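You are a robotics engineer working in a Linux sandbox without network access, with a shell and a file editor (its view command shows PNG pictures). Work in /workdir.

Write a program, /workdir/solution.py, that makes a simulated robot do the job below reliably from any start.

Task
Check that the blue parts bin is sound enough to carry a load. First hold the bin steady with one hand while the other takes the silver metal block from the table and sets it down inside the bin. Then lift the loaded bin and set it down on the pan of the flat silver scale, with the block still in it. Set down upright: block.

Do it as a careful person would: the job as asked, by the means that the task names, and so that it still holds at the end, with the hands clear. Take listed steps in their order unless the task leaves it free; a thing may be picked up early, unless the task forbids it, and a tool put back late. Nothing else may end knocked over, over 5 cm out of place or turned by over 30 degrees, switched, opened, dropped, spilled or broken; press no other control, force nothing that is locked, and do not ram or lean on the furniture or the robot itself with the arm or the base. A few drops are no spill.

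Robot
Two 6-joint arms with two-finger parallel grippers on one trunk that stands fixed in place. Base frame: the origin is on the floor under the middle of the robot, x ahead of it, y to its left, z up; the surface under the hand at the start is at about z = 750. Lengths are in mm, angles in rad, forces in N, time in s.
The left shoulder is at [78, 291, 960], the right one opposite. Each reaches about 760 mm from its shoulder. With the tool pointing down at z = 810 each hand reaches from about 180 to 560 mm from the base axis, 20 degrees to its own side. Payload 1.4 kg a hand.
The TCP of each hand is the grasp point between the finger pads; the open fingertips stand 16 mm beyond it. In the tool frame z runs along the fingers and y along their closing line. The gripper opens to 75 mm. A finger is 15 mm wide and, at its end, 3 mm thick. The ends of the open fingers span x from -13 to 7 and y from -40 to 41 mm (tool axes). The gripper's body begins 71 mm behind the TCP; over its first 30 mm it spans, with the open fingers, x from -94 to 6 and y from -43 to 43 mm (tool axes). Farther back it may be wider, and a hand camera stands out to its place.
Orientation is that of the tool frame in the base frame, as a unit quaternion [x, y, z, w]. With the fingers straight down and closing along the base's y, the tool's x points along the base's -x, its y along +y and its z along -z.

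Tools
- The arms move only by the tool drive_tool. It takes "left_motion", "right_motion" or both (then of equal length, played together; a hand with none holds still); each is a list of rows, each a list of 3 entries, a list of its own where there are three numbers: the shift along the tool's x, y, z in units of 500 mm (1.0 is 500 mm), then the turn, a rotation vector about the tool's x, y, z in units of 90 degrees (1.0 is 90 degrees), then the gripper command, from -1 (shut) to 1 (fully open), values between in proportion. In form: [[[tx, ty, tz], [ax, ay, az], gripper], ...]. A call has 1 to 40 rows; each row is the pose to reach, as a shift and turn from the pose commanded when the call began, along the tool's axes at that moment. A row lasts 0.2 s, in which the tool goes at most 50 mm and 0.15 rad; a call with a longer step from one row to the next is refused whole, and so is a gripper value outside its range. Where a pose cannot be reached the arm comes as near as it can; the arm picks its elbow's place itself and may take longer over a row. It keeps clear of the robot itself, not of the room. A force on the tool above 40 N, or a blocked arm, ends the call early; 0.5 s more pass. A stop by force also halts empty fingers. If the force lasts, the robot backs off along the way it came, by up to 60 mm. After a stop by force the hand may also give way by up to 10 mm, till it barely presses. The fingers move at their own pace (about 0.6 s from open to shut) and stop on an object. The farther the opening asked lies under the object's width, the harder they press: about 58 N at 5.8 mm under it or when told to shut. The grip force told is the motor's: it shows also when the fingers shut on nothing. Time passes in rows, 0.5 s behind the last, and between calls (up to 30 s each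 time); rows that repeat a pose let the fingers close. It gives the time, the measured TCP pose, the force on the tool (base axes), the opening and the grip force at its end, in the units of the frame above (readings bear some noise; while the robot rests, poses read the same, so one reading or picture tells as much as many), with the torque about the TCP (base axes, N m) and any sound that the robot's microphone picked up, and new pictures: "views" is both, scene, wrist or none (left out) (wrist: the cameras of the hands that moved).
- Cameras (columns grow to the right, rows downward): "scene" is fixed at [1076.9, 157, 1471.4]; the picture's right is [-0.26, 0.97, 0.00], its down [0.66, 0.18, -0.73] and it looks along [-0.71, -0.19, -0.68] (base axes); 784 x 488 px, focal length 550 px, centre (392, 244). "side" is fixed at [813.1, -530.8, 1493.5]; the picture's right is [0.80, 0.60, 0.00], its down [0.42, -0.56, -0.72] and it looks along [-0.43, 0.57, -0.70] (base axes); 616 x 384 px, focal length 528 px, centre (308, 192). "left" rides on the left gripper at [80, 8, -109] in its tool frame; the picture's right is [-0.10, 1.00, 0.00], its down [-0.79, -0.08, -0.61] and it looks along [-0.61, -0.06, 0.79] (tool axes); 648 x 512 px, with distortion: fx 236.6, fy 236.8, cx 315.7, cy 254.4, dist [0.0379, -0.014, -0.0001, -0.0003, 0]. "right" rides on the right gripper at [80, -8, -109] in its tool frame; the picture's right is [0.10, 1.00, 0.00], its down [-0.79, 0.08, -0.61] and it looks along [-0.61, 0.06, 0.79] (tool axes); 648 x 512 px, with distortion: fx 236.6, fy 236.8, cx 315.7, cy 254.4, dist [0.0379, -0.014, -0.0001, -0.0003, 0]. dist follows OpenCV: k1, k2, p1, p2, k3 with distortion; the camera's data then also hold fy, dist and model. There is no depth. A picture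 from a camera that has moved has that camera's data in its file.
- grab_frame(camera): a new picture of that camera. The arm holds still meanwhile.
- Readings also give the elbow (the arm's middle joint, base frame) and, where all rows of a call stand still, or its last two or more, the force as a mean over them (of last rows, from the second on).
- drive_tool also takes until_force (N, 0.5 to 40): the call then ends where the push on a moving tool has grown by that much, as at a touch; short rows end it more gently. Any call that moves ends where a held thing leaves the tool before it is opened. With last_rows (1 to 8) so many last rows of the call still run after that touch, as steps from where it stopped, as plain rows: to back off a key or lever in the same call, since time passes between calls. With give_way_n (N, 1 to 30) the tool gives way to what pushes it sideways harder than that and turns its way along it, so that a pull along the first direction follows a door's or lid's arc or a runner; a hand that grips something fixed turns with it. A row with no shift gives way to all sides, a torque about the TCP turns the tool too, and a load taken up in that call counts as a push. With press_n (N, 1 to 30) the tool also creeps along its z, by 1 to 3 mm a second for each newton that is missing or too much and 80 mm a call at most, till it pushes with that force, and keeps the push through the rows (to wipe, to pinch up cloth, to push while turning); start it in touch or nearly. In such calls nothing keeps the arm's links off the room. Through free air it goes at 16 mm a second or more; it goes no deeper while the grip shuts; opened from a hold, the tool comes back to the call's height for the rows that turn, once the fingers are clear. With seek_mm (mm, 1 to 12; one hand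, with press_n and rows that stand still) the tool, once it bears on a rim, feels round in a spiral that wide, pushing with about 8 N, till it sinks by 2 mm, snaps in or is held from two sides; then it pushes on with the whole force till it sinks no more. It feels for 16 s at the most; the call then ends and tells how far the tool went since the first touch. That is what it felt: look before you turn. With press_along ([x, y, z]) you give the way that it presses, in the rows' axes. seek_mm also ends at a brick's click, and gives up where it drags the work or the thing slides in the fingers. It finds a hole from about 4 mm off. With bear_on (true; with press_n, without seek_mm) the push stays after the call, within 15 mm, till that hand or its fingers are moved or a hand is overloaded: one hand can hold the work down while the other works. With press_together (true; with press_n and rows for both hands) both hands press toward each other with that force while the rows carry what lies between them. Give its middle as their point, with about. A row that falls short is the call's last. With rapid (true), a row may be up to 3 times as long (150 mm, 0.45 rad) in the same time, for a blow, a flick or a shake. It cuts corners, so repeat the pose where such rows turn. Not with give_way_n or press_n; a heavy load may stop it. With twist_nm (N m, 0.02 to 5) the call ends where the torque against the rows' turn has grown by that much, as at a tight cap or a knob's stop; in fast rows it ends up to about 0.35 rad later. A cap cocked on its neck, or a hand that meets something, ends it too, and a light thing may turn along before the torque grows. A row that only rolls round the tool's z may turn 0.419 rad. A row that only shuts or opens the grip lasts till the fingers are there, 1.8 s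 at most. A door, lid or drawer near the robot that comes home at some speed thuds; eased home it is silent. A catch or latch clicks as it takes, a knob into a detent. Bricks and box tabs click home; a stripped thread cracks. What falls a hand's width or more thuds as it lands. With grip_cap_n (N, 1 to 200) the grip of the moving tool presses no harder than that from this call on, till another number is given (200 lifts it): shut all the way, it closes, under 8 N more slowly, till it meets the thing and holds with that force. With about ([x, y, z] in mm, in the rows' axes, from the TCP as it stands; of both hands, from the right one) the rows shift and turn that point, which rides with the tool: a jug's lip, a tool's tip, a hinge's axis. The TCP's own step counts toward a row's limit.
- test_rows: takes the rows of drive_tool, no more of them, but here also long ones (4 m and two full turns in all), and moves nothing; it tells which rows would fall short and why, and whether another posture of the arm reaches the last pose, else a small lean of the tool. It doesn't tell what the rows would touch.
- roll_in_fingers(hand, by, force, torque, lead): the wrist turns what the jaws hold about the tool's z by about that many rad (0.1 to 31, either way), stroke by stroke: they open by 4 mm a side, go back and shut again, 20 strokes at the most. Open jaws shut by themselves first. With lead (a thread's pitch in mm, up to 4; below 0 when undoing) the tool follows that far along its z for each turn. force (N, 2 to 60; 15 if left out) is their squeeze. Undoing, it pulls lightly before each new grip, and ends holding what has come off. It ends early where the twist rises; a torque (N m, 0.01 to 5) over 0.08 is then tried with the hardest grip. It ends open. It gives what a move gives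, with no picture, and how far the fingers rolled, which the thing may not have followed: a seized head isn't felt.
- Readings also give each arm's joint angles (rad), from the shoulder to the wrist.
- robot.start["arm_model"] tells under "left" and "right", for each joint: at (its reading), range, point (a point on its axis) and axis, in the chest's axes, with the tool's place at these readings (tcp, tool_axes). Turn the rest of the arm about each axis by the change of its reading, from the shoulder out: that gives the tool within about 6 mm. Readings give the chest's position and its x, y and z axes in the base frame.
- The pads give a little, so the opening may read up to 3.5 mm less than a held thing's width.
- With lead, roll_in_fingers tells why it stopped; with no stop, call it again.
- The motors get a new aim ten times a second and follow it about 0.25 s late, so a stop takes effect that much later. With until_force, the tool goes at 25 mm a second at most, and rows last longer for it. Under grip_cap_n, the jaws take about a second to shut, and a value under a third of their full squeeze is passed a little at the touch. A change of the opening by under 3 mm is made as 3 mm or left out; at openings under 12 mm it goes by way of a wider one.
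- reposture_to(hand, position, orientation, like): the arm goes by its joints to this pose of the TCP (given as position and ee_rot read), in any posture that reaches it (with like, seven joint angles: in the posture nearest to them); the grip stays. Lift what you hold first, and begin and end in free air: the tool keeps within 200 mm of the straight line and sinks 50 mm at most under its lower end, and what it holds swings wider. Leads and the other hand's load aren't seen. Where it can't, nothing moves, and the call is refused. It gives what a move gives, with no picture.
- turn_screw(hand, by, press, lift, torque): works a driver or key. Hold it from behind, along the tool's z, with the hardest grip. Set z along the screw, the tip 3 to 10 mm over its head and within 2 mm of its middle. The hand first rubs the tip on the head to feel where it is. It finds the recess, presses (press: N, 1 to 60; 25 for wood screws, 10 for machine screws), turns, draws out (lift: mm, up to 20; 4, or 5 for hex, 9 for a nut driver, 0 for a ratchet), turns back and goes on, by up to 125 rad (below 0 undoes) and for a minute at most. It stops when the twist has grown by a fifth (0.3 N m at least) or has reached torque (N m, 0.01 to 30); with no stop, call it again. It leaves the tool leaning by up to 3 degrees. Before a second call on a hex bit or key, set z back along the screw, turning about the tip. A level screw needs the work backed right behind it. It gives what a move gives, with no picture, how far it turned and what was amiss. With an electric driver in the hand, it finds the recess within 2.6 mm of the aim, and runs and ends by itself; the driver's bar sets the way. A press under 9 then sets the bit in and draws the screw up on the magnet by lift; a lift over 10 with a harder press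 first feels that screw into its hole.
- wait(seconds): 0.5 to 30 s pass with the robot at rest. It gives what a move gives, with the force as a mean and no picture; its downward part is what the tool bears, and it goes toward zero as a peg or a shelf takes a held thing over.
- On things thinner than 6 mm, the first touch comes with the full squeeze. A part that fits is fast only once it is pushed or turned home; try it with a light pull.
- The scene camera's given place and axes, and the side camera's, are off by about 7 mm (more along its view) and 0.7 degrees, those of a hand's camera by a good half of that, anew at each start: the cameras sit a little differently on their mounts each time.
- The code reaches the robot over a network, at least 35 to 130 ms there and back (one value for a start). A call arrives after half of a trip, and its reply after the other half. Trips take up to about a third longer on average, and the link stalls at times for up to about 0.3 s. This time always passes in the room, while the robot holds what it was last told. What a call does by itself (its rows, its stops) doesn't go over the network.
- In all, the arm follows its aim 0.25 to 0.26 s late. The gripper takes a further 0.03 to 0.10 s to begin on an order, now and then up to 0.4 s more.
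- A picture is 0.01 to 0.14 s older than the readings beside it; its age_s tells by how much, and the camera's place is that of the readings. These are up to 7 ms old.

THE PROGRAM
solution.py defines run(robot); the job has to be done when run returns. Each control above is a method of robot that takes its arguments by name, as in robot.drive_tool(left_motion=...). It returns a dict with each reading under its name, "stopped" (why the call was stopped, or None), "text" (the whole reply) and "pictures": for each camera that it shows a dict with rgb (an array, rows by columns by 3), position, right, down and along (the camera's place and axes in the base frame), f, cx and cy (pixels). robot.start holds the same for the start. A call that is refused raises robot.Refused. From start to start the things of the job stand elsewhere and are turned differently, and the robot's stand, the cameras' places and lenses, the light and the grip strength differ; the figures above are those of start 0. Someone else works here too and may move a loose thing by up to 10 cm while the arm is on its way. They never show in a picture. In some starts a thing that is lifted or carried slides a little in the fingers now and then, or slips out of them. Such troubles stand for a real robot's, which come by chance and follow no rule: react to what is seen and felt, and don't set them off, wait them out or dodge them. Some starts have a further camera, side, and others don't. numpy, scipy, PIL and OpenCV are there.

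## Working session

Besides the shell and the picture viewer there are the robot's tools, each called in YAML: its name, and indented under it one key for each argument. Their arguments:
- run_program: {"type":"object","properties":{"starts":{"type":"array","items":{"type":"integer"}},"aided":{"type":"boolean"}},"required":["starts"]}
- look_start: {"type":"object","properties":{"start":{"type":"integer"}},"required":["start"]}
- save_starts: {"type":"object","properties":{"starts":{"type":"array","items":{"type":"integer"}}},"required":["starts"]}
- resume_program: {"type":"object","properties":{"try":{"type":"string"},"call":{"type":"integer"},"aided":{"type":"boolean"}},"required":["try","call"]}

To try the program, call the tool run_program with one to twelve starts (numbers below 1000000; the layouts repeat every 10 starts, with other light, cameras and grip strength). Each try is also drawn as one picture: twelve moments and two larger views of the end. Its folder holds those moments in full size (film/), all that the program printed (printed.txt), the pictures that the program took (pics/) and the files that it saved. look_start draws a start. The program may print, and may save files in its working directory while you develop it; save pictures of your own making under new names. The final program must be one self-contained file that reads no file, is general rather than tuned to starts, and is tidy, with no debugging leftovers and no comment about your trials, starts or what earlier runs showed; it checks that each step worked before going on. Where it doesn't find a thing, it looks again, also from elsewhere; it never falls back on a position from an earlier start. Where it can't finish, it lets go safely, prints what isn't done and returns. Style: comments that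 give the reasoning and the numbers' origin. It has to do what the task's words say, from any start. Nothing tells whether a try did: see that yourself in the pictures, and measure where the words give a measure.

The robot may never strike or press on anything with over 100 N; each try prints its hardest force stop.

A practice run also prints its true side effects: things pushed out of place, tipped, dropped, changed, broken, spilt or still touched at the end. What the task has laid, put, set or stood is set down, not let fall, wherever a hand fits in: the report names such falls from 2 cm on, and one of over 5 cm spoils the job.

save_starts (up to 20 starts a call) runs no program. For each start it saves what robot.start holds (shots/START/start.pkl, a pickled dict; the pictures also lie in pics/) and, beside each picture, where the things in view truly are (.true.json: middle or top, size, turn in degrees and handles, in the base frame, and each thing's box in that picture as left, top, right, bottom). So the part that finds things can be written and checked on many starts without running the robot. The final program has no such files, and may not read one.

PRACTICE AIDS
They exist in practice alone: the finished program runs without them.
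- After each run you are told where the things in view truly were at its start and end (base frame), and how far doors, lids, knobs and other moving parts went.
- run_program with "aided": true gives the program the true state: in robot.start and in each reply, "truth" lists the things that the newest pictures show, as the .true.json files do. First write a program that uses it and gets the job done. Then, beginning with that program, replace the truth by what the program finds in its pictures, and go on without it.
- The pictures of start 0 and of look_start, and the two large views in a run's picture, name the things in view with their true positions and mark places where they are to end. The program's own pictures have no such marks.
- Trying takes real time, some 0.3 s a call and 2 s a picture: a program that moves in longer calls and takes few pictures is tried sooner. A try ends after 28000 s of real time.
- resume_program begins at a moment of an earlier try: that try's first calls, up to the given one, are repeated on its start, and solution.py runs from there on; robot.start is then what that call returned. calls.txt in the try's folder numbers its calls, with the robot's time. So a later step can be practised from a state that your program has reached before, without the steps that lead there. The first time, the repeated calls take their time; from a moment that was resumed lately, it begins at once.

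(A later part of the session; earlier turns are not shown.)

```bash
cd /workdir; ls; wc -l src/*; cat src/a_head.py src/b_arm_model.py src/c_plan.py
```

```text
__pycache__
build.sh
dev.py
devwrap.py
exp2.py
exp3.py
geo.py
kin_try.py
lib0.py
mkexp.py
mont.py
pics
rp.py
runs
shots
solution.py
src
src_v1
src_v2
src_v3
start0
summ.py
t1.py
t10.py
t11.py
t12.py
t13.py
t14.py
t15.py
t15b.py
t16.py
t17.py
t18.py
t19.py
t2.py
t20.py
t21.py
t22.py
t23.py
t24.py
t25.py
t26.py
t27.py
t3.py
t4.py
t5.py
t6.py
t7.py
t8.py
t9.py
tplan.py
tr.py
v
  139 src/a_head.py
  151 src/b_arm_model.py
  264 src/c_plan.py
  466 src/d_vision.py
  164 src/e_motion.py
  506 src/f_job.py
 1690 total
"""Load test of the blue parts bin.

One hand grips a side wall of the bin and holds it while the other stands the
metal block inside. The holding hand then carries the bin to the scale.

Units are mm and rad, in the robot's base frame. A pose is a pair (place, axes):
a point and a rotation matrix whose columns are the thing's own x, y and z.
The frames of bin and scale have their origin under their middle, the block's
is in its middle; the bin's low front and the scale's display lie towards -y.
"""
import itertools
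from collections import namedtuple
from copy import copy
from types import SimpleNamespace

import cv2
import numpy as np
from scipy.ndimage import map_coordinates, maximum_filter
from scipy.spatial.distance import cdist
from scipy.spatial.transform import Rotation

DEG = np.pi / 180
UP = np.array([0.0, 0.0, 1.0])
OTHER = {"left": "right", "right": "left"}
TABLE_Z, FULL_OPENING = 750.0, 75.0  # from the robot's description

# Sizes of the things, measured in pictures.
BIN_TOP = np.array([74.5, 117.0])   # half width and length, outside, at the rim
BIN_FOOT = np.array([71.0, 112.5])  # the same at the foot: the walls taper
BIN_HEIGHT, BIN_FRONT_HEIGHT = 125.0, 68.0
BIN_WALL, BIN_FLOOR = 3.0, 4.0      # thicknesses
BIN_POST = 11.0                     # strip of full height on each side of the low front
BIN_LEDGE = 10.0                    # stacking ledge inside the back wall
BLOCK = np.array([18.0, 18.0, 37.5])  # half sizes
LABEL_RISE = 7.5                      # the label on one of its faces is this far above the middle
LABEL, LABEL_TEXT = np.array([11.0, 6.0]), np.array([9.0, 2.0])  # half sizes
SCALE = np.array([85.0, 110.0])       # half sizes
SCALE_HEIGHT, SCALE_CORNER = 18.0, 20.0
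PAN = np.array([0.0, 17.5, SCALE_HEIGHT])  # middle of the plate beyond the display
TARE, TARE_RADIUS = np.array([55.0, -86.0, SCALE_HEIGHT]), 9.0


class Trouble(Exception):
    """A step did not work; the job looks again and goes on from what it sees."""


# ---------------------------------------------------------------- geometry

def turn(vector):
    """Rotation matrix (or matrices) of rotation vector(s)."""
    vector = np.asarray(vector, float)
    return Rotation.from_rotvec(vector.reshape(-1, 3)).as_matrix().reshape(vector.shape + (3,))


def turn_vector(axes):
    return Rotation.from_matrix(axes).as_rotvec()


def yawed(angle):
    return turn(np.multiply.outer(angle, UP))


def standing(x, y, yaw, z=TABLE_Z):
    return np.array([x, y, z], float), yawed(yaw)


def yaw_of(pose):
    return np.arctan2(pose[1][1, 0], pose[1][0, 0])


def lean_of(pose):
    """Angle between the thing's z and the vertical."""
    return np.arccos(np.clip(pose[1][2, 2], -1, 1))


def is_upright(pose):
    return lean_of(pose) < np.pi / 4


def is_lying(pose):
    return abs(lean_of(pose) - np.pi / 2) < np.pi / 4


def to_world(pose, points):
    return points @ pose[1].T + pose[0]


def to_local(pose, points):
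    return (points - pose[0]) @ pose[1]


def compose(outer, inner):
    return to_world(outer, inner[0]), outer[1] @ inner[1]


def inverse(pose):
    return -pose[0] @ pose[1], pose[1].T


def shifted(pose, by):
    return pose[0] + by, pose[1]


def at_height(pose, z):
    return np.r_[pose[0][:2], z], pose[1]


def gap(a, b):
    """Distance and angle between two poses."""
    return np.linalg.norm(a[0] - b[0]), np.linalg.norm(turn_vector(a[1].T @ b[1]))


def differ(a, b, distance, angle):
    """Whether two poses are more than this distance or this angle apart."""
    return np.any(np.greater(gap(a, b), (distance, angle)))


def between(a, b, shares):
    """Poses (as arrays) at these shares of the straight way from a to b."""
    shares = np.asarray(shares, float)[:, None]
    return a[0] + shares * (b[0] - a[0]), a[1] @ turn(shares * turn_vector(a[1].T @ b[1]))


def tool_axes(heading, tilt):
    """Fingers down with the camera looking along heading, then tipped forward by tilt."""
    return yawed(heading) @ turn(np.multiply.outer(tilt, [0.0, -1.0, 0.0])) @ np.diag([-1.0, 1.0, -1.0])


def box_distance(points, middle, half):
    """Signed distance from an axis-parallel box."""
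    q = np.abs(points - middle) - half
    outside = np.maximum(q, 0)
    return np.sqrt(np.einsum("...i,...i", outside, outside)) + np.minimum(q.max(-1), 0)


def combinations(*choices):
    """One array per argument, together holding every combination."""
    return [grid.ravel() for grid in np.meshgrid(*choices, indexing="ij")]


# ---------------------------------------------------------------- reach and clearance

# Link sizes and joint ranges as robot.start["arm_model"] tells them. The arm is a
# swivel, three parallel hinges (shoulder, elbow, wrist), a wrist yaw and a roll.
SWIVEL = {"left": np.array([60.0, 300.0, 960.0]), "right": np.array([60.0, -300.0, 960.0])}
SHOULDER_OUT, UPPER_ARM, FOREARM, WRIST_LINK = 20.0, 264.0, 252.3, 74.1
YAW_POINT = np.array([-44.0, 0.0, -166.0])  # where yaw and roll axes cross, tool frame
ELBOW_ZERO, ELBOW_MAX, WRIST_MAX, ROLL_MAX = 0.24, 3.05, 1.53, 2.05
# The plate that carries both arms, and the mast on it (middle, half sizes), from pictures.
TRUNK_BOXES = [([30, 0, 860], [105, 420, 35]), ([0, 0, 1200], [35, 35, 350])]


def posture(hand, places, axes):
    """Inverse kinematics for arrays of tool poses.

    Gives the slack to the nearest limit (in mm; a joint's slack counts 2 mm a
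    degree; below zero is out of reach) and balls (centres, radii) along the arm.
    """
    crossing = places + axes @ YAW_POINT
    out = (crossing - SWIVEL[hand]) * [1, 1, 0]
    out /= np.linalg.norm(out, axis=1, keepdims=True)
    along = axes[:, :, 2]
    pitch = np.arctan2((along * out).sum(1), along[:, 2]) % (2 * np.pi)  # from straight up
    wrist_yaw = np.arcsin(np.clip((along * np.cross(UP, out)).sum(1), -1, 1))

    def direction(angle):
        return np.sin(angle)[:, None] * out + np.cos(angle)[:, None] * UP

    shoulder = SWIVEL[hand] + SHOULDER_OUT * out
    wrist = crossing - WRIST_LINK * direction(pitch)
    ahead, above = ((wrist - shoulder) * out).sum(1), (wrist - shoulder)[:, 2]
    span = np.hypot(ahead, above)
    bend = np.arccos(np.clip((span**2 - UPPER_ARM**2 - FOREARM**2) / (2 * UPPER_ARM * FOREARM), -1, 1))
    raised = np.arctan2(ahead, above) - np.arctan2(FOREARM * np.sin(bend), UPPER_ARM + FOREARM * np.cos(bend))
    elbow = shoulder + UPPER_ARM * direction(raised)
    front, facing = direction(pitch - np.pi / 2), -axes[:, :, 0]
    roll = np.arctan2((np.cross(front, facing) * along).sum(1), (front * facing).sum(1))
    joints = np.min([ELBOW_MAX - ELBOW_ZERO - bend, WRIST_MAX - np.abs(pitch - raised - bend - ELBOW_ZERO),
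                     WRIST_MAX - np.abs(wrist_yaw), ROLL_MAX - np.abs(roll)], axis=0)
    slack = np.minimum(UPPER_ARM + FOREARM - span, 2 * joints / DEG)

    links = [shoulder + share * (elbow - shoulder) for share in np.linspace(0, 1, 6)]
    links += [elbow + share * (wrist - elbow) for share in np.linspace(0, 1, 7)[1:]]
    links += [crossing, crossing + 35 * front, crossing + 65 * front]  # the yaw motor stands out in front
    return slack, (np.stack(links, axis=1), np.full(len(links), 40.0))


def hand_balls(opening):
    """Balls (centres in the tool frame, radii) that fill fingers, body and camera."""
    balls = []
    # A finger is a wedge: 3 mm thick and 15 wide at the tip, 22 thick and 100 wide at its root.
    for z, front, count in ((14, -7, 2), (-2, -21, 2), (-22, -38, 3), (-42, -58, 3), (-61, -86, 5)):
        radius = np.interp(z, [-70, 16], [11, 1.5])
        for x in np.linspace(front, 7 - radius, count):
            balls += [(x, side * (opening / 2 + radius), z, radius) for side in (-1, 1)]
    balls += [(x, y, -85, 16) for x in np.linspace(-80, -8, 4) for y in (-29, 0, 29)]
    balls += [(-44, 0, z, 32) for z in (-115, -140)] + [(-82, 0, -108, 16)]
    balls += [(x, 0, -121, 12) for x in (0, 20, 40, 60)] + [(89, 0, -120, 22)]
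    balls = np.array(balls, float)
    return balls[:, :3], balls[:, 3]


def arm_balls(hand, places, axes, opening):
    """The balls of hand and arm in the base frame, for arrays of tool poses."""
    links, link_radii = posture(hand, places, axes)[1]
    centres, radii = hand_balls(opening)
    centres = places[:, None] + centres @ axes.transpose(0, 2, 1)
    return np.concatenate([centres, links], axis=1), np.r_[radii, link_radii]


def balls_at(hand, tool, opening):
    centres, radii = arm_balls(hand, tool[0][None], tool[1][None], opening)
    return centres[0], radii


def bin_distance(pose, points):
    """Distance of points from the bin's walls."""
    q = to_local(pose, points)
    q[..., 0] = np.abs(q[..., 0])  # the two sides are alike
    (w, l), h = BIN_TOP - BIN_WALL, BIN_HEIGHT / 2
    boxes = [([w, 0, h], [BIN_WALL, l + BIN_WALL, h]),
             ([0, l - BIN_LEDGE / 2, h], [w, BIN_LEDGE / 2 + BIN_WALL, h]),
             ([0, -l, BIN_FRONT_HEIGHT / 2], [w, BIN_WALL, BIN_FRONT_HEIGHT / 2]),
             ([w - BIN_POST / 2, -l, h], [BIN_POST / 2, BIN_WALL, h])]
    return np.min([box_distance(q, *box) for box in boxes], axis=0)


class Room:
    """What a hand has to keep clear of: table, trunk and, where given, bin, block and the other arm."""

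    AMPLE = 30.0  # more clearance than this is not worked out

    def __init__(self, bin_pose=None, block=None, other_arm=None, is_bare=None):
        self.bin_pose, self.is_bare = bin_pose, is_bare
        # Each obstacle is a box around it (middle, half sizes) and its distance function.
        self.obstacles = [(*box, lambda q, box=box: box_distance(q, *box)) for box in TRUNK_BOXES]
        if bin_pose is not None:
            half = np.r_[BIN_TOP, BIN_HEIGHT / 2]
            self.obstacles.append((to_world(bin_pose, half * UP), np.abs(bin_pose[1]) @ half,
                                   lambda q: bin_distance(bin_pose, q)))
        if block is not None:
            self.obstacles.append((block[0], np.abs(block[1]) @ BLOCK,
                                   lambda q: box_distance(to_local(block, q), 0, BLOCK)))
        if other_arm is not None:
            centres, radii = other_arm
            radii = radii + 15  # both arms are off by some mm, and the robot keeps a margin of its own
            low, high = (centres - radii[:, None]).min(0), (centres + radii[:, None]).max(0)
            self.obstacles.append(((low + high) / 2, (high - low) / 2, lambda q: (cdist(q, centres) - radii).min(1)))

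    def check(self, hand, places, axes, opening):
        """Slack to the arm's limits and clearance, for arrays of tool poses."""
        centres, radii = arm_balls(hand, places, axes, opening)
        gaps = centres[..., 2] - TABLE_Z + 8  # fingertips may work close to the table
        for middle, half, distance in self.obstacles:
            near = (np.abs(centres - middle) - half).max(-1) < radii + self.AMPLE
            gaps[near] = np.minimum(gaps[near], distance(centres[near]))
        return posture(hand, places, axes)[0], np.minimum((gaps - radii).min(1), self.AMPLE)

    def check_lift(self, hand, places, axes, opening, rise):
        """The worst slack and clearance on a vertical way of this length above each pose."""
        slack = np.minimum(posture(hand, places, axes)[0], posture(hand, places + rise * UP, axes)[0])
        clearance = np.full(len(slack), self.AMPLE)
        for share in (0, 0.25, 0.5, 1):
            alive = (slack > 0) & (clearance > 0)
            if alive.any():
                found = self.check(hand, places[alive] + share * rise * UP, axes[alive], opening)[1]
                clearance[alive] = np.minimum(clearance[alive], found)
        return slack, clearance

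    def clutter_cost(self, hand, places, axes, opening):
        """Grows with the parts of a leaning hand that come within 70 mm of the table where it is not seen to be bare."""
        if self.is_bare is None:
            return 0
        centres, radii = arm_balls(hand, places, axes, opening)
        risky = centres[..., 2] - radii < TABLE_Z + 70
        risky[risky] = ~self.is_bare(centres[risky] * [1, 1, 0] + TABLE_Z * UP)
        return 1.5 * np.sqrt(risky @ radii / 20)

    def check_way(self, hand, poses, opening):
        """The worst slack and clearance on straight lines through these poses."""
        legs = [between(a, b, np.linspace(0, 1, 9)[1:]) for a, b in zip(poses, poses[1:])]
        slack, clearance = self.check(hand, *map(np.concatenate, zip(*legs)), opening)
        return slack.min(), clearance.min()


def shortfall(value, enough, least):
    """Cost of a margin: none from enough on, 1 at the least allowed, infinite below it."""
    cost = np.clip((enough - value) / (enough - least), 0, 1) ** 2
    return np.where(value >= least, cost, np.inf)



# ---------------------------------------------------------------- planning

WALL_OPENING = 44.0   # fingers this far apart go over the wall: 20 mm spare a side
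WALL_DEPTH = 24.0     # TCP under the rim; deeper, the leaning hand's body would meet the rim
WALL_RISE = 65.0      # from here above the grip the fingertips are 30 mm clear of the rim
CARRY_HEIGHT = 52.0   # bin's foot over the table: 31 mm over the tare button
BLOCK_OPENING = 66.0  # 15 mm spare a side
LOOSE_OPENING = 52.0  # to let go of the block between the bin's walls
BLOCK_DEPTH = 14.0    # TCP under the block's top: the whole pads bear, the body stays over the rim
OVER_RIM = 24.0       # the carried block's foot passes this high over the rim
BLOCK_RISE = BIN_HEIGHT + OVER_RIM
LOW_RISE = 35.0       # enough for a block that stays away from the bin
REGRIP_COST = 8.0     # of a hold that will not do for carrying as well
DETOUR_COST = 30.0    # of setting the block down elsewhere first
CAMERA = np.array([80.0, 0.0, -109.0])  # on the hand, tool frame
BEST_SIGHT = 0.25     # off the tool's z: the picture begins at -0.16 rad, the fingertips come in at 0.57
# A free hand waits here, out of the other's way, with its camera on bin and scale.
PARK = {hand: (np.array([330.0, side * 310.0, 1010.0]), tool_axes(-side * 0.7, 0.7))
        for hand, side in (("left", 1), ("right", -1))}


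def by_cost(cost, poses, most=None):
    """(cost, pose) of those among arrays of poses that are possible, best first."""
    return [(cost[k], (poses[0][k], poses[1][k])) for k in np.argsort(cost)[:most] if np.isfinite(cost[k])]


def tare_clearance(scale, places, axes):
    """Gap between the tare button and the foot of the bin, for arrays of bin poses."""
    button = ((to_world(scale, TARE) - places)[:, None] @ axes)[:, 0, :2]
    return box_distance(button, 0, BIN_FOOT) - TARE_RADIUS


def plan_goal(hand, grip, bin_pose, scale):
    """Cost and pose of the best place on the pan for a bin held at grip (tool pose in the bin's frame).

    The bin is longer than the pan, and would cover the tare button in most headings;
    so it is turned, and shifted off the pan's middle as little as the button and the reach allow.
    """
    shifts = np.arange(-42.0, 43.0, 6.0)
    dx, dy, swing = combinations(shifts, shifts, np.arange(-120, 121, 7.5) * DEG)
    places = to_world(scale, PAN + np.c_[dx, dy, 0 * dx])
    axes = yawed(yaw_of(bin_pose) + swing)
    cost = (np.hypot(dx, dy) / 25) ** 2 + 3 * shortfall(tare_clearance(scale, places, axes), 32, 17) + 0.2 * swing**2
    keep = np.isfinite(cost)
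    places, axes, cost = places[keep], axes[keep], cost[keep]
    tool = places + axes @ grip[0], axes @ grip[1]
    # The loaded arm sags, so its command has to reach higher than the tool gets.
    slack = np.minimum(posture(hand, *tool)[0], posture(hand, tool[0] + 45 * UP, tool[1])[0])
    cost = cost + 3 * shortfall(slack, 35, 8)
    best = cost.argmin()
    return cost[best], (places[best], axes[best])


def plan_leg(hand, grip, here, goal, straight):
    """The bin's pose after the next 75 mm or so of its way to goal.

    With straight it does not turn yet, if the arm allows: its corners would sweep over its neighbours.
    """
    distance, angle = gap(here, goal)
    places, axes = between(here, goal, [1 / np.ceil(max(distance, 100 * angle) / 75)])
    tool = compose((places[0], here[1]), grip)
    if straight and posture(hand, tool[0][None], tool[1][None])[0] > 15:
        return places[0], here[1]
    return places[0], axes[0]


def plan_grips(hand, bin_pose, block):
    """Grips on the bin's side walls, as (cost, tool pose in the bin's frame), best first.

    The hand leans in the plane of the wall: the scale is beyond the reach of one that points down.
    """
    side, way, back, tilt = combinations([-1, 1], [-1, 1], [-30.0, 0.0, 18.0, 30.0, 42.0, 60.0],
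                                         np.array([0, 20, 35, 45, 52, 58, 64]) * DEG)
    wall = np.interp(BIN_HEIGHT - WALL_DEPTH, [0, BIN_HEIGHT], [BIN_FOOT[0], BIN_TOP[0]]) - BIN_WALL / 2
    places = np.c_[side * wall, -way * back, np.full(len(side), BIN_HEIGHT - WALL_DEPTH)]
    axes = tool_axes(way * np.pi / 2, tilt)
    room = Room(bin_pose, block, balls_at(OTHER[hand], PARK[OTHER[hand]], FULL_OPENING))
    slack, clearance = room.check_lift(hand, to_world(bin_pose, places), bin_pose[1] @ axes, WALL_OPENING, WALL_RISE)
    # The inner finger must not shut on the post or the ledge at the wall's end; its back is 7 mm from the TCP.
    end = BIN_TOP[1] - BIN_WALL - BIN_LEDGE * (way < 0) - back - WALL_DEPTH * np.tan(tilt) - 7 / np.cos(tilt)
    # Away from the middle the load twists the wall between the pads.
    cost = 2 * shortfall(slack, 35, 8) + 2 * shortfall(clearance, 12, 3) + 2 * shortfall(end, 32, 16) + (back / 45) ** 2
    return by_cost(cost + 0.5 * tilt**2, (places, axes))


def plan_carries(bin_pose, block, scale):
    """Grips of both hands, as (cost, hand, grip, cost of carrying to the pan by it)."""
    return [(cost, hand, grip, plan_goal(hand, grip, bin_pose, scale)[0])
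            for hand in OTHER for cost, grip in plan_grips(hand, bin_pose, block)]


def plan_carry(bin_pose, block, scale):
    """The hand and the grip that carry the bin to the pan best; None and None if there are none."""
    options = [(cost + carry, hand, grip) for cost, hand, grip, carry in plan_carries(bin_pose, block, scale) if np.isfinite(carry)]
    return min(options, key=lambda option: option[0], default=[None] * 3)[1:]


def plan_picks(hand, block, room):
    """Grips on the block, as (cost, tool pose in the block's frame), best first.

    One that lies or stands on its head is taken by a hand that leans so far that it can give it a quarter turn.
    """
    slants = np.array([45, 52, 58, 65, 78, 90, 102, 115, 122, 128, 135])
    tilts = np.array([-15, 0, 15, 25, 35, 45]) if is_upright(block) else np.r_[slants, -slants]
    quarter, tilt = combinations(np.arange(4), tilts * DEG)
    axes = tool_axes(quarter * np.pi / 2, tilt)
    # The TCP is off the middle towards the hand; across by 4 mm, to keep the fingertips off the ground.
    places = -np.sign(axes[:, :, 2].round(6)) * ([0, 0, BLOCK[2] - BLOCK_DEPTH] if is_upright(block) else [4, 4, 12])
    rise = BLOCK_RISE if is_upright(block) else LOW_RISE + 2 * BLOCK[0]
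    tool = to_world(block, places), block[1] @ axes
    slack, clearance = room.check_lift(hand, *tool, BLOCK_OPENING, rise)
    cost = 2 * shortfall(slack, 35, 8) + 4 * shortfall(clearance, 25, 4) + room.clutter_cost(hand, *tool, BLOCK_OPENING)
    return by_cost(cost + np.arccos(np.clip(-tool[1][:, 2, 2], -1, 1)) ** 2, (places, axes))


def spot_costs(hand, hold, places, axes, room):
    """What it costs to set the block down at arrays of poses; hold is the tool's pose in the block's frame."""
    tool = places + axes @ hold[0], axes @ hold[1]
    slack, clearance = room.check_lift(hand, *tool, LOOSE_OPENING, BLOCK_RISE)
    return 2 * shortfall(slack, 35, 8) + 4 * shortfall(clearance, 25, 7) + room.clutter_cost(hand, *tool, LOOSE_OPENING)


def plan_spots(hand, hold, bin_pose, grip, room):
    """Upright block poses in the bin, as (cost, pose), best first."""
    x, y, yaw = combinations(np.arange(-24.0, 25.0, 12.0), np.arange(-66.0, 67.0, 22.0), np.arange(0, 360, 15) * DEG)
    places, axes = to_world(bin_pose, np.c_[x, y, np.full(len(x), BIN_FLOOR + BLOCK[2])]), bin_pose[1] @ yawed(yaw)
    # In line with the carrying hand and near to it, the block twists that grip least.
    twist = ((y - grip[0][1]) / 90) ** 2 + ((x - grip[0][0]) / 200) ** 2
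    walls = shortfall(bin_distance(bin_pose, places) - np.hypot(*BLOCK[:2]), 28, 12)
    return by_cost(spot_costs(hand, hold, places, axes, room) + 2 * walls + twist, (places, axes), 12)


def block_way(block, spot, bin_pose):
    """The block's poses on its way: straight up, across, and over the spot. It rises over the rim only near the bin."""
    track = to_local(bin_pose, between(block, spot, np.linspace(0, 1, 12))[0])
    rise = BLOCK_RISE if box_distance(track[:, :2], 0, BIN_TOP).min() < 65 else LOW_RISE
    return [at_height(pose, TABLE_Z + rise + BLOCK[2]) for pose in (block, spot)]


def plan_transfer(hand, block, bin_pose, room, spots_for):
    """Cost, hold and spot of the best way for this hand to take the block to one of spots_for(hold)."""
    best = np.inf, None, None
    for pick_cost, hold in plan_picks(hand, block, room):
        if pick_cost >= best[0]:
            break
        for spot_cost, spot in spots_for(hold):
            if pick_cost + spot_cost >= best[0]:
                break
            if min(room.check_way(hand, [compose(p, hold) for p in block_way(block, spot, bin_pose)], 2 * BLOCK[0])) > 5:
                best = pick_cost + spot_cost, hold, spot
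    return best


def plan_loading(hand, block, bin_pose, grip, room):
    """Cost, hold and spot for standing the block in the bin that the other hand holds at grip."""
    if not is_upright(block):
        return np.inf, None, None
    return plan_transfer(hand, block, bin_pose, room, lambda hold: plan_spots(hand, hold, bin_pose, grip, room))


def plan_hold(bin_pose, block, scale):
    """Cost, hand and grip for holding the bin so that the other hand can load the block, or at least get at it."""
    options = sorted(((cost + min(carry, REGRIP_COST), hand, grip) for cost, hand, grip, carry
                      in plan_carries(bin_pose, block, scale)), key=lambda option: option[0])
    able = {hand: bool(plan_picks(OTHER[hand], block, Room(bin_pose))) for hand in OTHER}
    best = np.inf, None, None
    for cost, hand, grip in options:
        if cost + 1.5 >= best[0]:  # loading seldom costs less, so the rest cannot win
            break
        room = Room(bin_pose, other_arm=balls_at(hand, compose(bin_pose, grip), BIN_WALL))
        picks = able[hand] and plan_picks(OTHER[hand], block, room)
        if picks:
            cost += min(plan_loading(OTHER[hand], block, bin_pose, grip, room)[0], DETOUR_COST + picks[0][0])
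            if cost < best[0]:
                best = cost, hand, grip
    return best


def plan_clearing(hand, loader, block, bin_pose, room):
    """Cost, hold and spot for taking the block to a place that is handy for the loader and has bare table around it.

    It is stood up there if one grip can do that. Else it is laid across the loader's arm,
    its top outwards, so that the wide range of the wrist's yaw can stand it up next.
    """
    places = np.transpose(combinations(np.arange(150, 620, 30), np.arange(-480, 481, 30), [TABLE_Z]))
    around = np.transpose(combinations(*[np.arange(-60, 61, 10)] * 2, [0]))
    places = places[room.is_bare(places[:, None] + around[np.linalg.norm(around, axis=1) <= 60]).mean(1) > 0.97]
    out = (places - SWIVEL[loader])[:, :2]
    handy = np.linalg.norm(out, axis=1) - 290  # from the middle of the reach of a hand that points down
    place_cost = (np.linalg.norm(places - block[0], axis=1) / 200) ** 2 + (handy / 60) ** 2
    for roomy in box_distance(to_local(bin_pose, places)[:, :2], 0, BIN_TOP), box_distance(places, *TRUNK_BOXES[0]) - 30:
        place_cost += 3 * shortfall(roomy, 150, 70)
    index, yaw = combinations(np.argsort(place_cost)[:30], np.arange(0, 360, 20) * DEG)
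    outwards = np.sign(SWIVEL[loader][1]) * np.sin(yaw - np.arctan2(out[index, 1], out[index, 0]))
    second_grip = 25 - 10 * outwards

    def spots_for(hold):
        ways = [(0, BLOCK[2], np.eye(3))]
        if not is_upright(block):
            up = -np.sign(hold[1][:, 2].round(6)) * [1, 1, 0]  # lying, the face towards the hand is up
            ways.append((second_grip, BLOCK[0], np.array([UP, np.cross(up, UP), up])))
        spots = []
        for extra, height, axes in ways:
            poses = places[index] + height * UP, yawed(yaw) @ axes
            spots += by_cost(extra + place_cost[index] + spot_costs(hand, hold, *poses, room), poses, 12)
        return sorted(spots, key=lambda spot: spot[0])

    return plan_transfer(hand, block, bin_pose, room, spots_for)


def plan_shift(hand, grip, bin_pose, block, is_bare):
    """A pose on bare table where the bin is clearly farther from the block or nearer to the loader; else None."""
    shifts = np.transpose(combinations(*[np.arange(-135.0, 136.0, 15.0)] * 2, [0]))
    foot = np.transpose(combinations(*(np.linspace(-half, half, 15) for half in BIN_FOOT + 15), [0]))
    free = is_bare(to_world(bin_pose, foot) + shifts[:, None]).mean(1) > 0.97
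    roomy = [box_distance(to_local(bin_pose, block[0] - share * shifts)[:, :2], 0, BIN_TOP) for share in np.linspace(0, 1, 6)]
    free &= np.min(roomy, axis=0) >= np.minimum(roomy[0], 70)  # it must not pass over the block
    place, axes = compose(bin_pose, grip)
    slack = posture(hand, place + shifts + (CARRY_HEIGHT + 45) * UP, np.tile(axes, (len(shifts), 1, 1)))[0]
    # Beyond these distances from their shoulders the hands get in each other's way. Room round the block goes first.
    far = sum(np.maximum(np.linalg.norm((bin_pose[0] + shifts - SWIVEL[which])[:, :2], axis=1) - limit, 0) ** 2
              for which, limit in ((hand, 550), (OTHER[hand], 490))) / np.where(roomy[0] < 80, 100, 50) ** 2
    cost = np.linalg.norm(shifts, axis=1) / 150 - np.minimum(roomy[-1], 180) / 40 + far
    gain = np.where(free, cost[len(cost) // 2] - cost - shortfall(slack, 35, 8), 0)
    return shifted(bin_pose, shifts[gain.argmax()]) if gain.max() > 0.3 else None


def plan_view(hand, target, side, room):
    """Tool poses, as (cost, pose), whose camera sees target as nearly from the direction side as can be."""
    heading, tilt, aside, distance = combinations(np.arange(-150, 151, 30) * DEG, np.arange(-0.6, 1.0, 0.3),
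                                                  [-0.6, 0.0, 0.6], [190.0, 250.0, 330.0])
    axes = tool_axes(heading, tilt)
    sight = np.einsum("nij,nj->ni", axes, np.c_[np.full(len(aside), -np.tan(BEST_SIGHT)), aside, np.ones(len(aside))])
    sight /= np.linalg.norm(sight, axis=1, keepdims=True)
    places = target - distance[:, None] * sight - axes @ CAMERA
    slack, clearance = room.check(hand, places, axes, FULL_OPENING)
    cost = 6 * (1 + sight @ side) + (distance / 400) ** 2 + shortfall(slack, 35, 10) + shortfall(clearance, 30, 20)
    cost += shortfall(places[:, 2] - TABLE_Z, 150, 120)  # over whatever else lies about
    if room.bin_pose is not None:
        cost[np.isfinite(bin_hits(room.bin_pose, target, -sight))] = np.inf
    return by_cost(cost, (places, axes), 10)


def plan_look(hand, tool, target, rise, room, opening):
    """A tool pose this much higher, with a free way down, whose camera has target clear of the fingers."""
    behind = tool[1][:, 0] * [1, 1, 0] / np.linalg.norm(tool[1][:2, 0])
    options = []
    for back, upright in itertools.product((-30, 0, 30, 60), (-0.5, -0.25, 0, 0.25, 0.5)):
        pose = tool[0] + rise * UP + back * behind, tool[1] @ turn([0, upright, 0])
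        x, _, z = to_local(pose, target) - CAMERA
        slack, clearance = room.check_way(hand, [tool, pose], opening)
        cost = ((np.arctan2(-x, z) - BEST_SIGHT) / 0.3) ** 2 + max(0, 25 - slack) / 5 + max(0, 20 - clearance) / 3
        options.append((cost + (220 * upright / rise) ** 2 + (back / rise) ** 2 / 4, pose))
    return min(options, key=lambda option: option[0])[1]


def plan_route(hand, start, goal, room, opening):
    """Tool poses by which an empty hand gets to goal: directly, else higher up, else by way of its parking pose."""
    high = [at_height(pose, max(pose[0][2], PARK[hand][0][2])) for pose in (start, goal)]
    routes = [[goal], [high[0], goal], [high[1], goal], [*high, goal], [PARK[hand], goal], [high[0], PARK[hand], high[1], goal]]
    margins = [min(*room.check_way(hand, [start] + route, opening), 20) - len(route) for route in routes]
    return routes[int(np.argmax(margins))] if max(margins) > -5 else None
```

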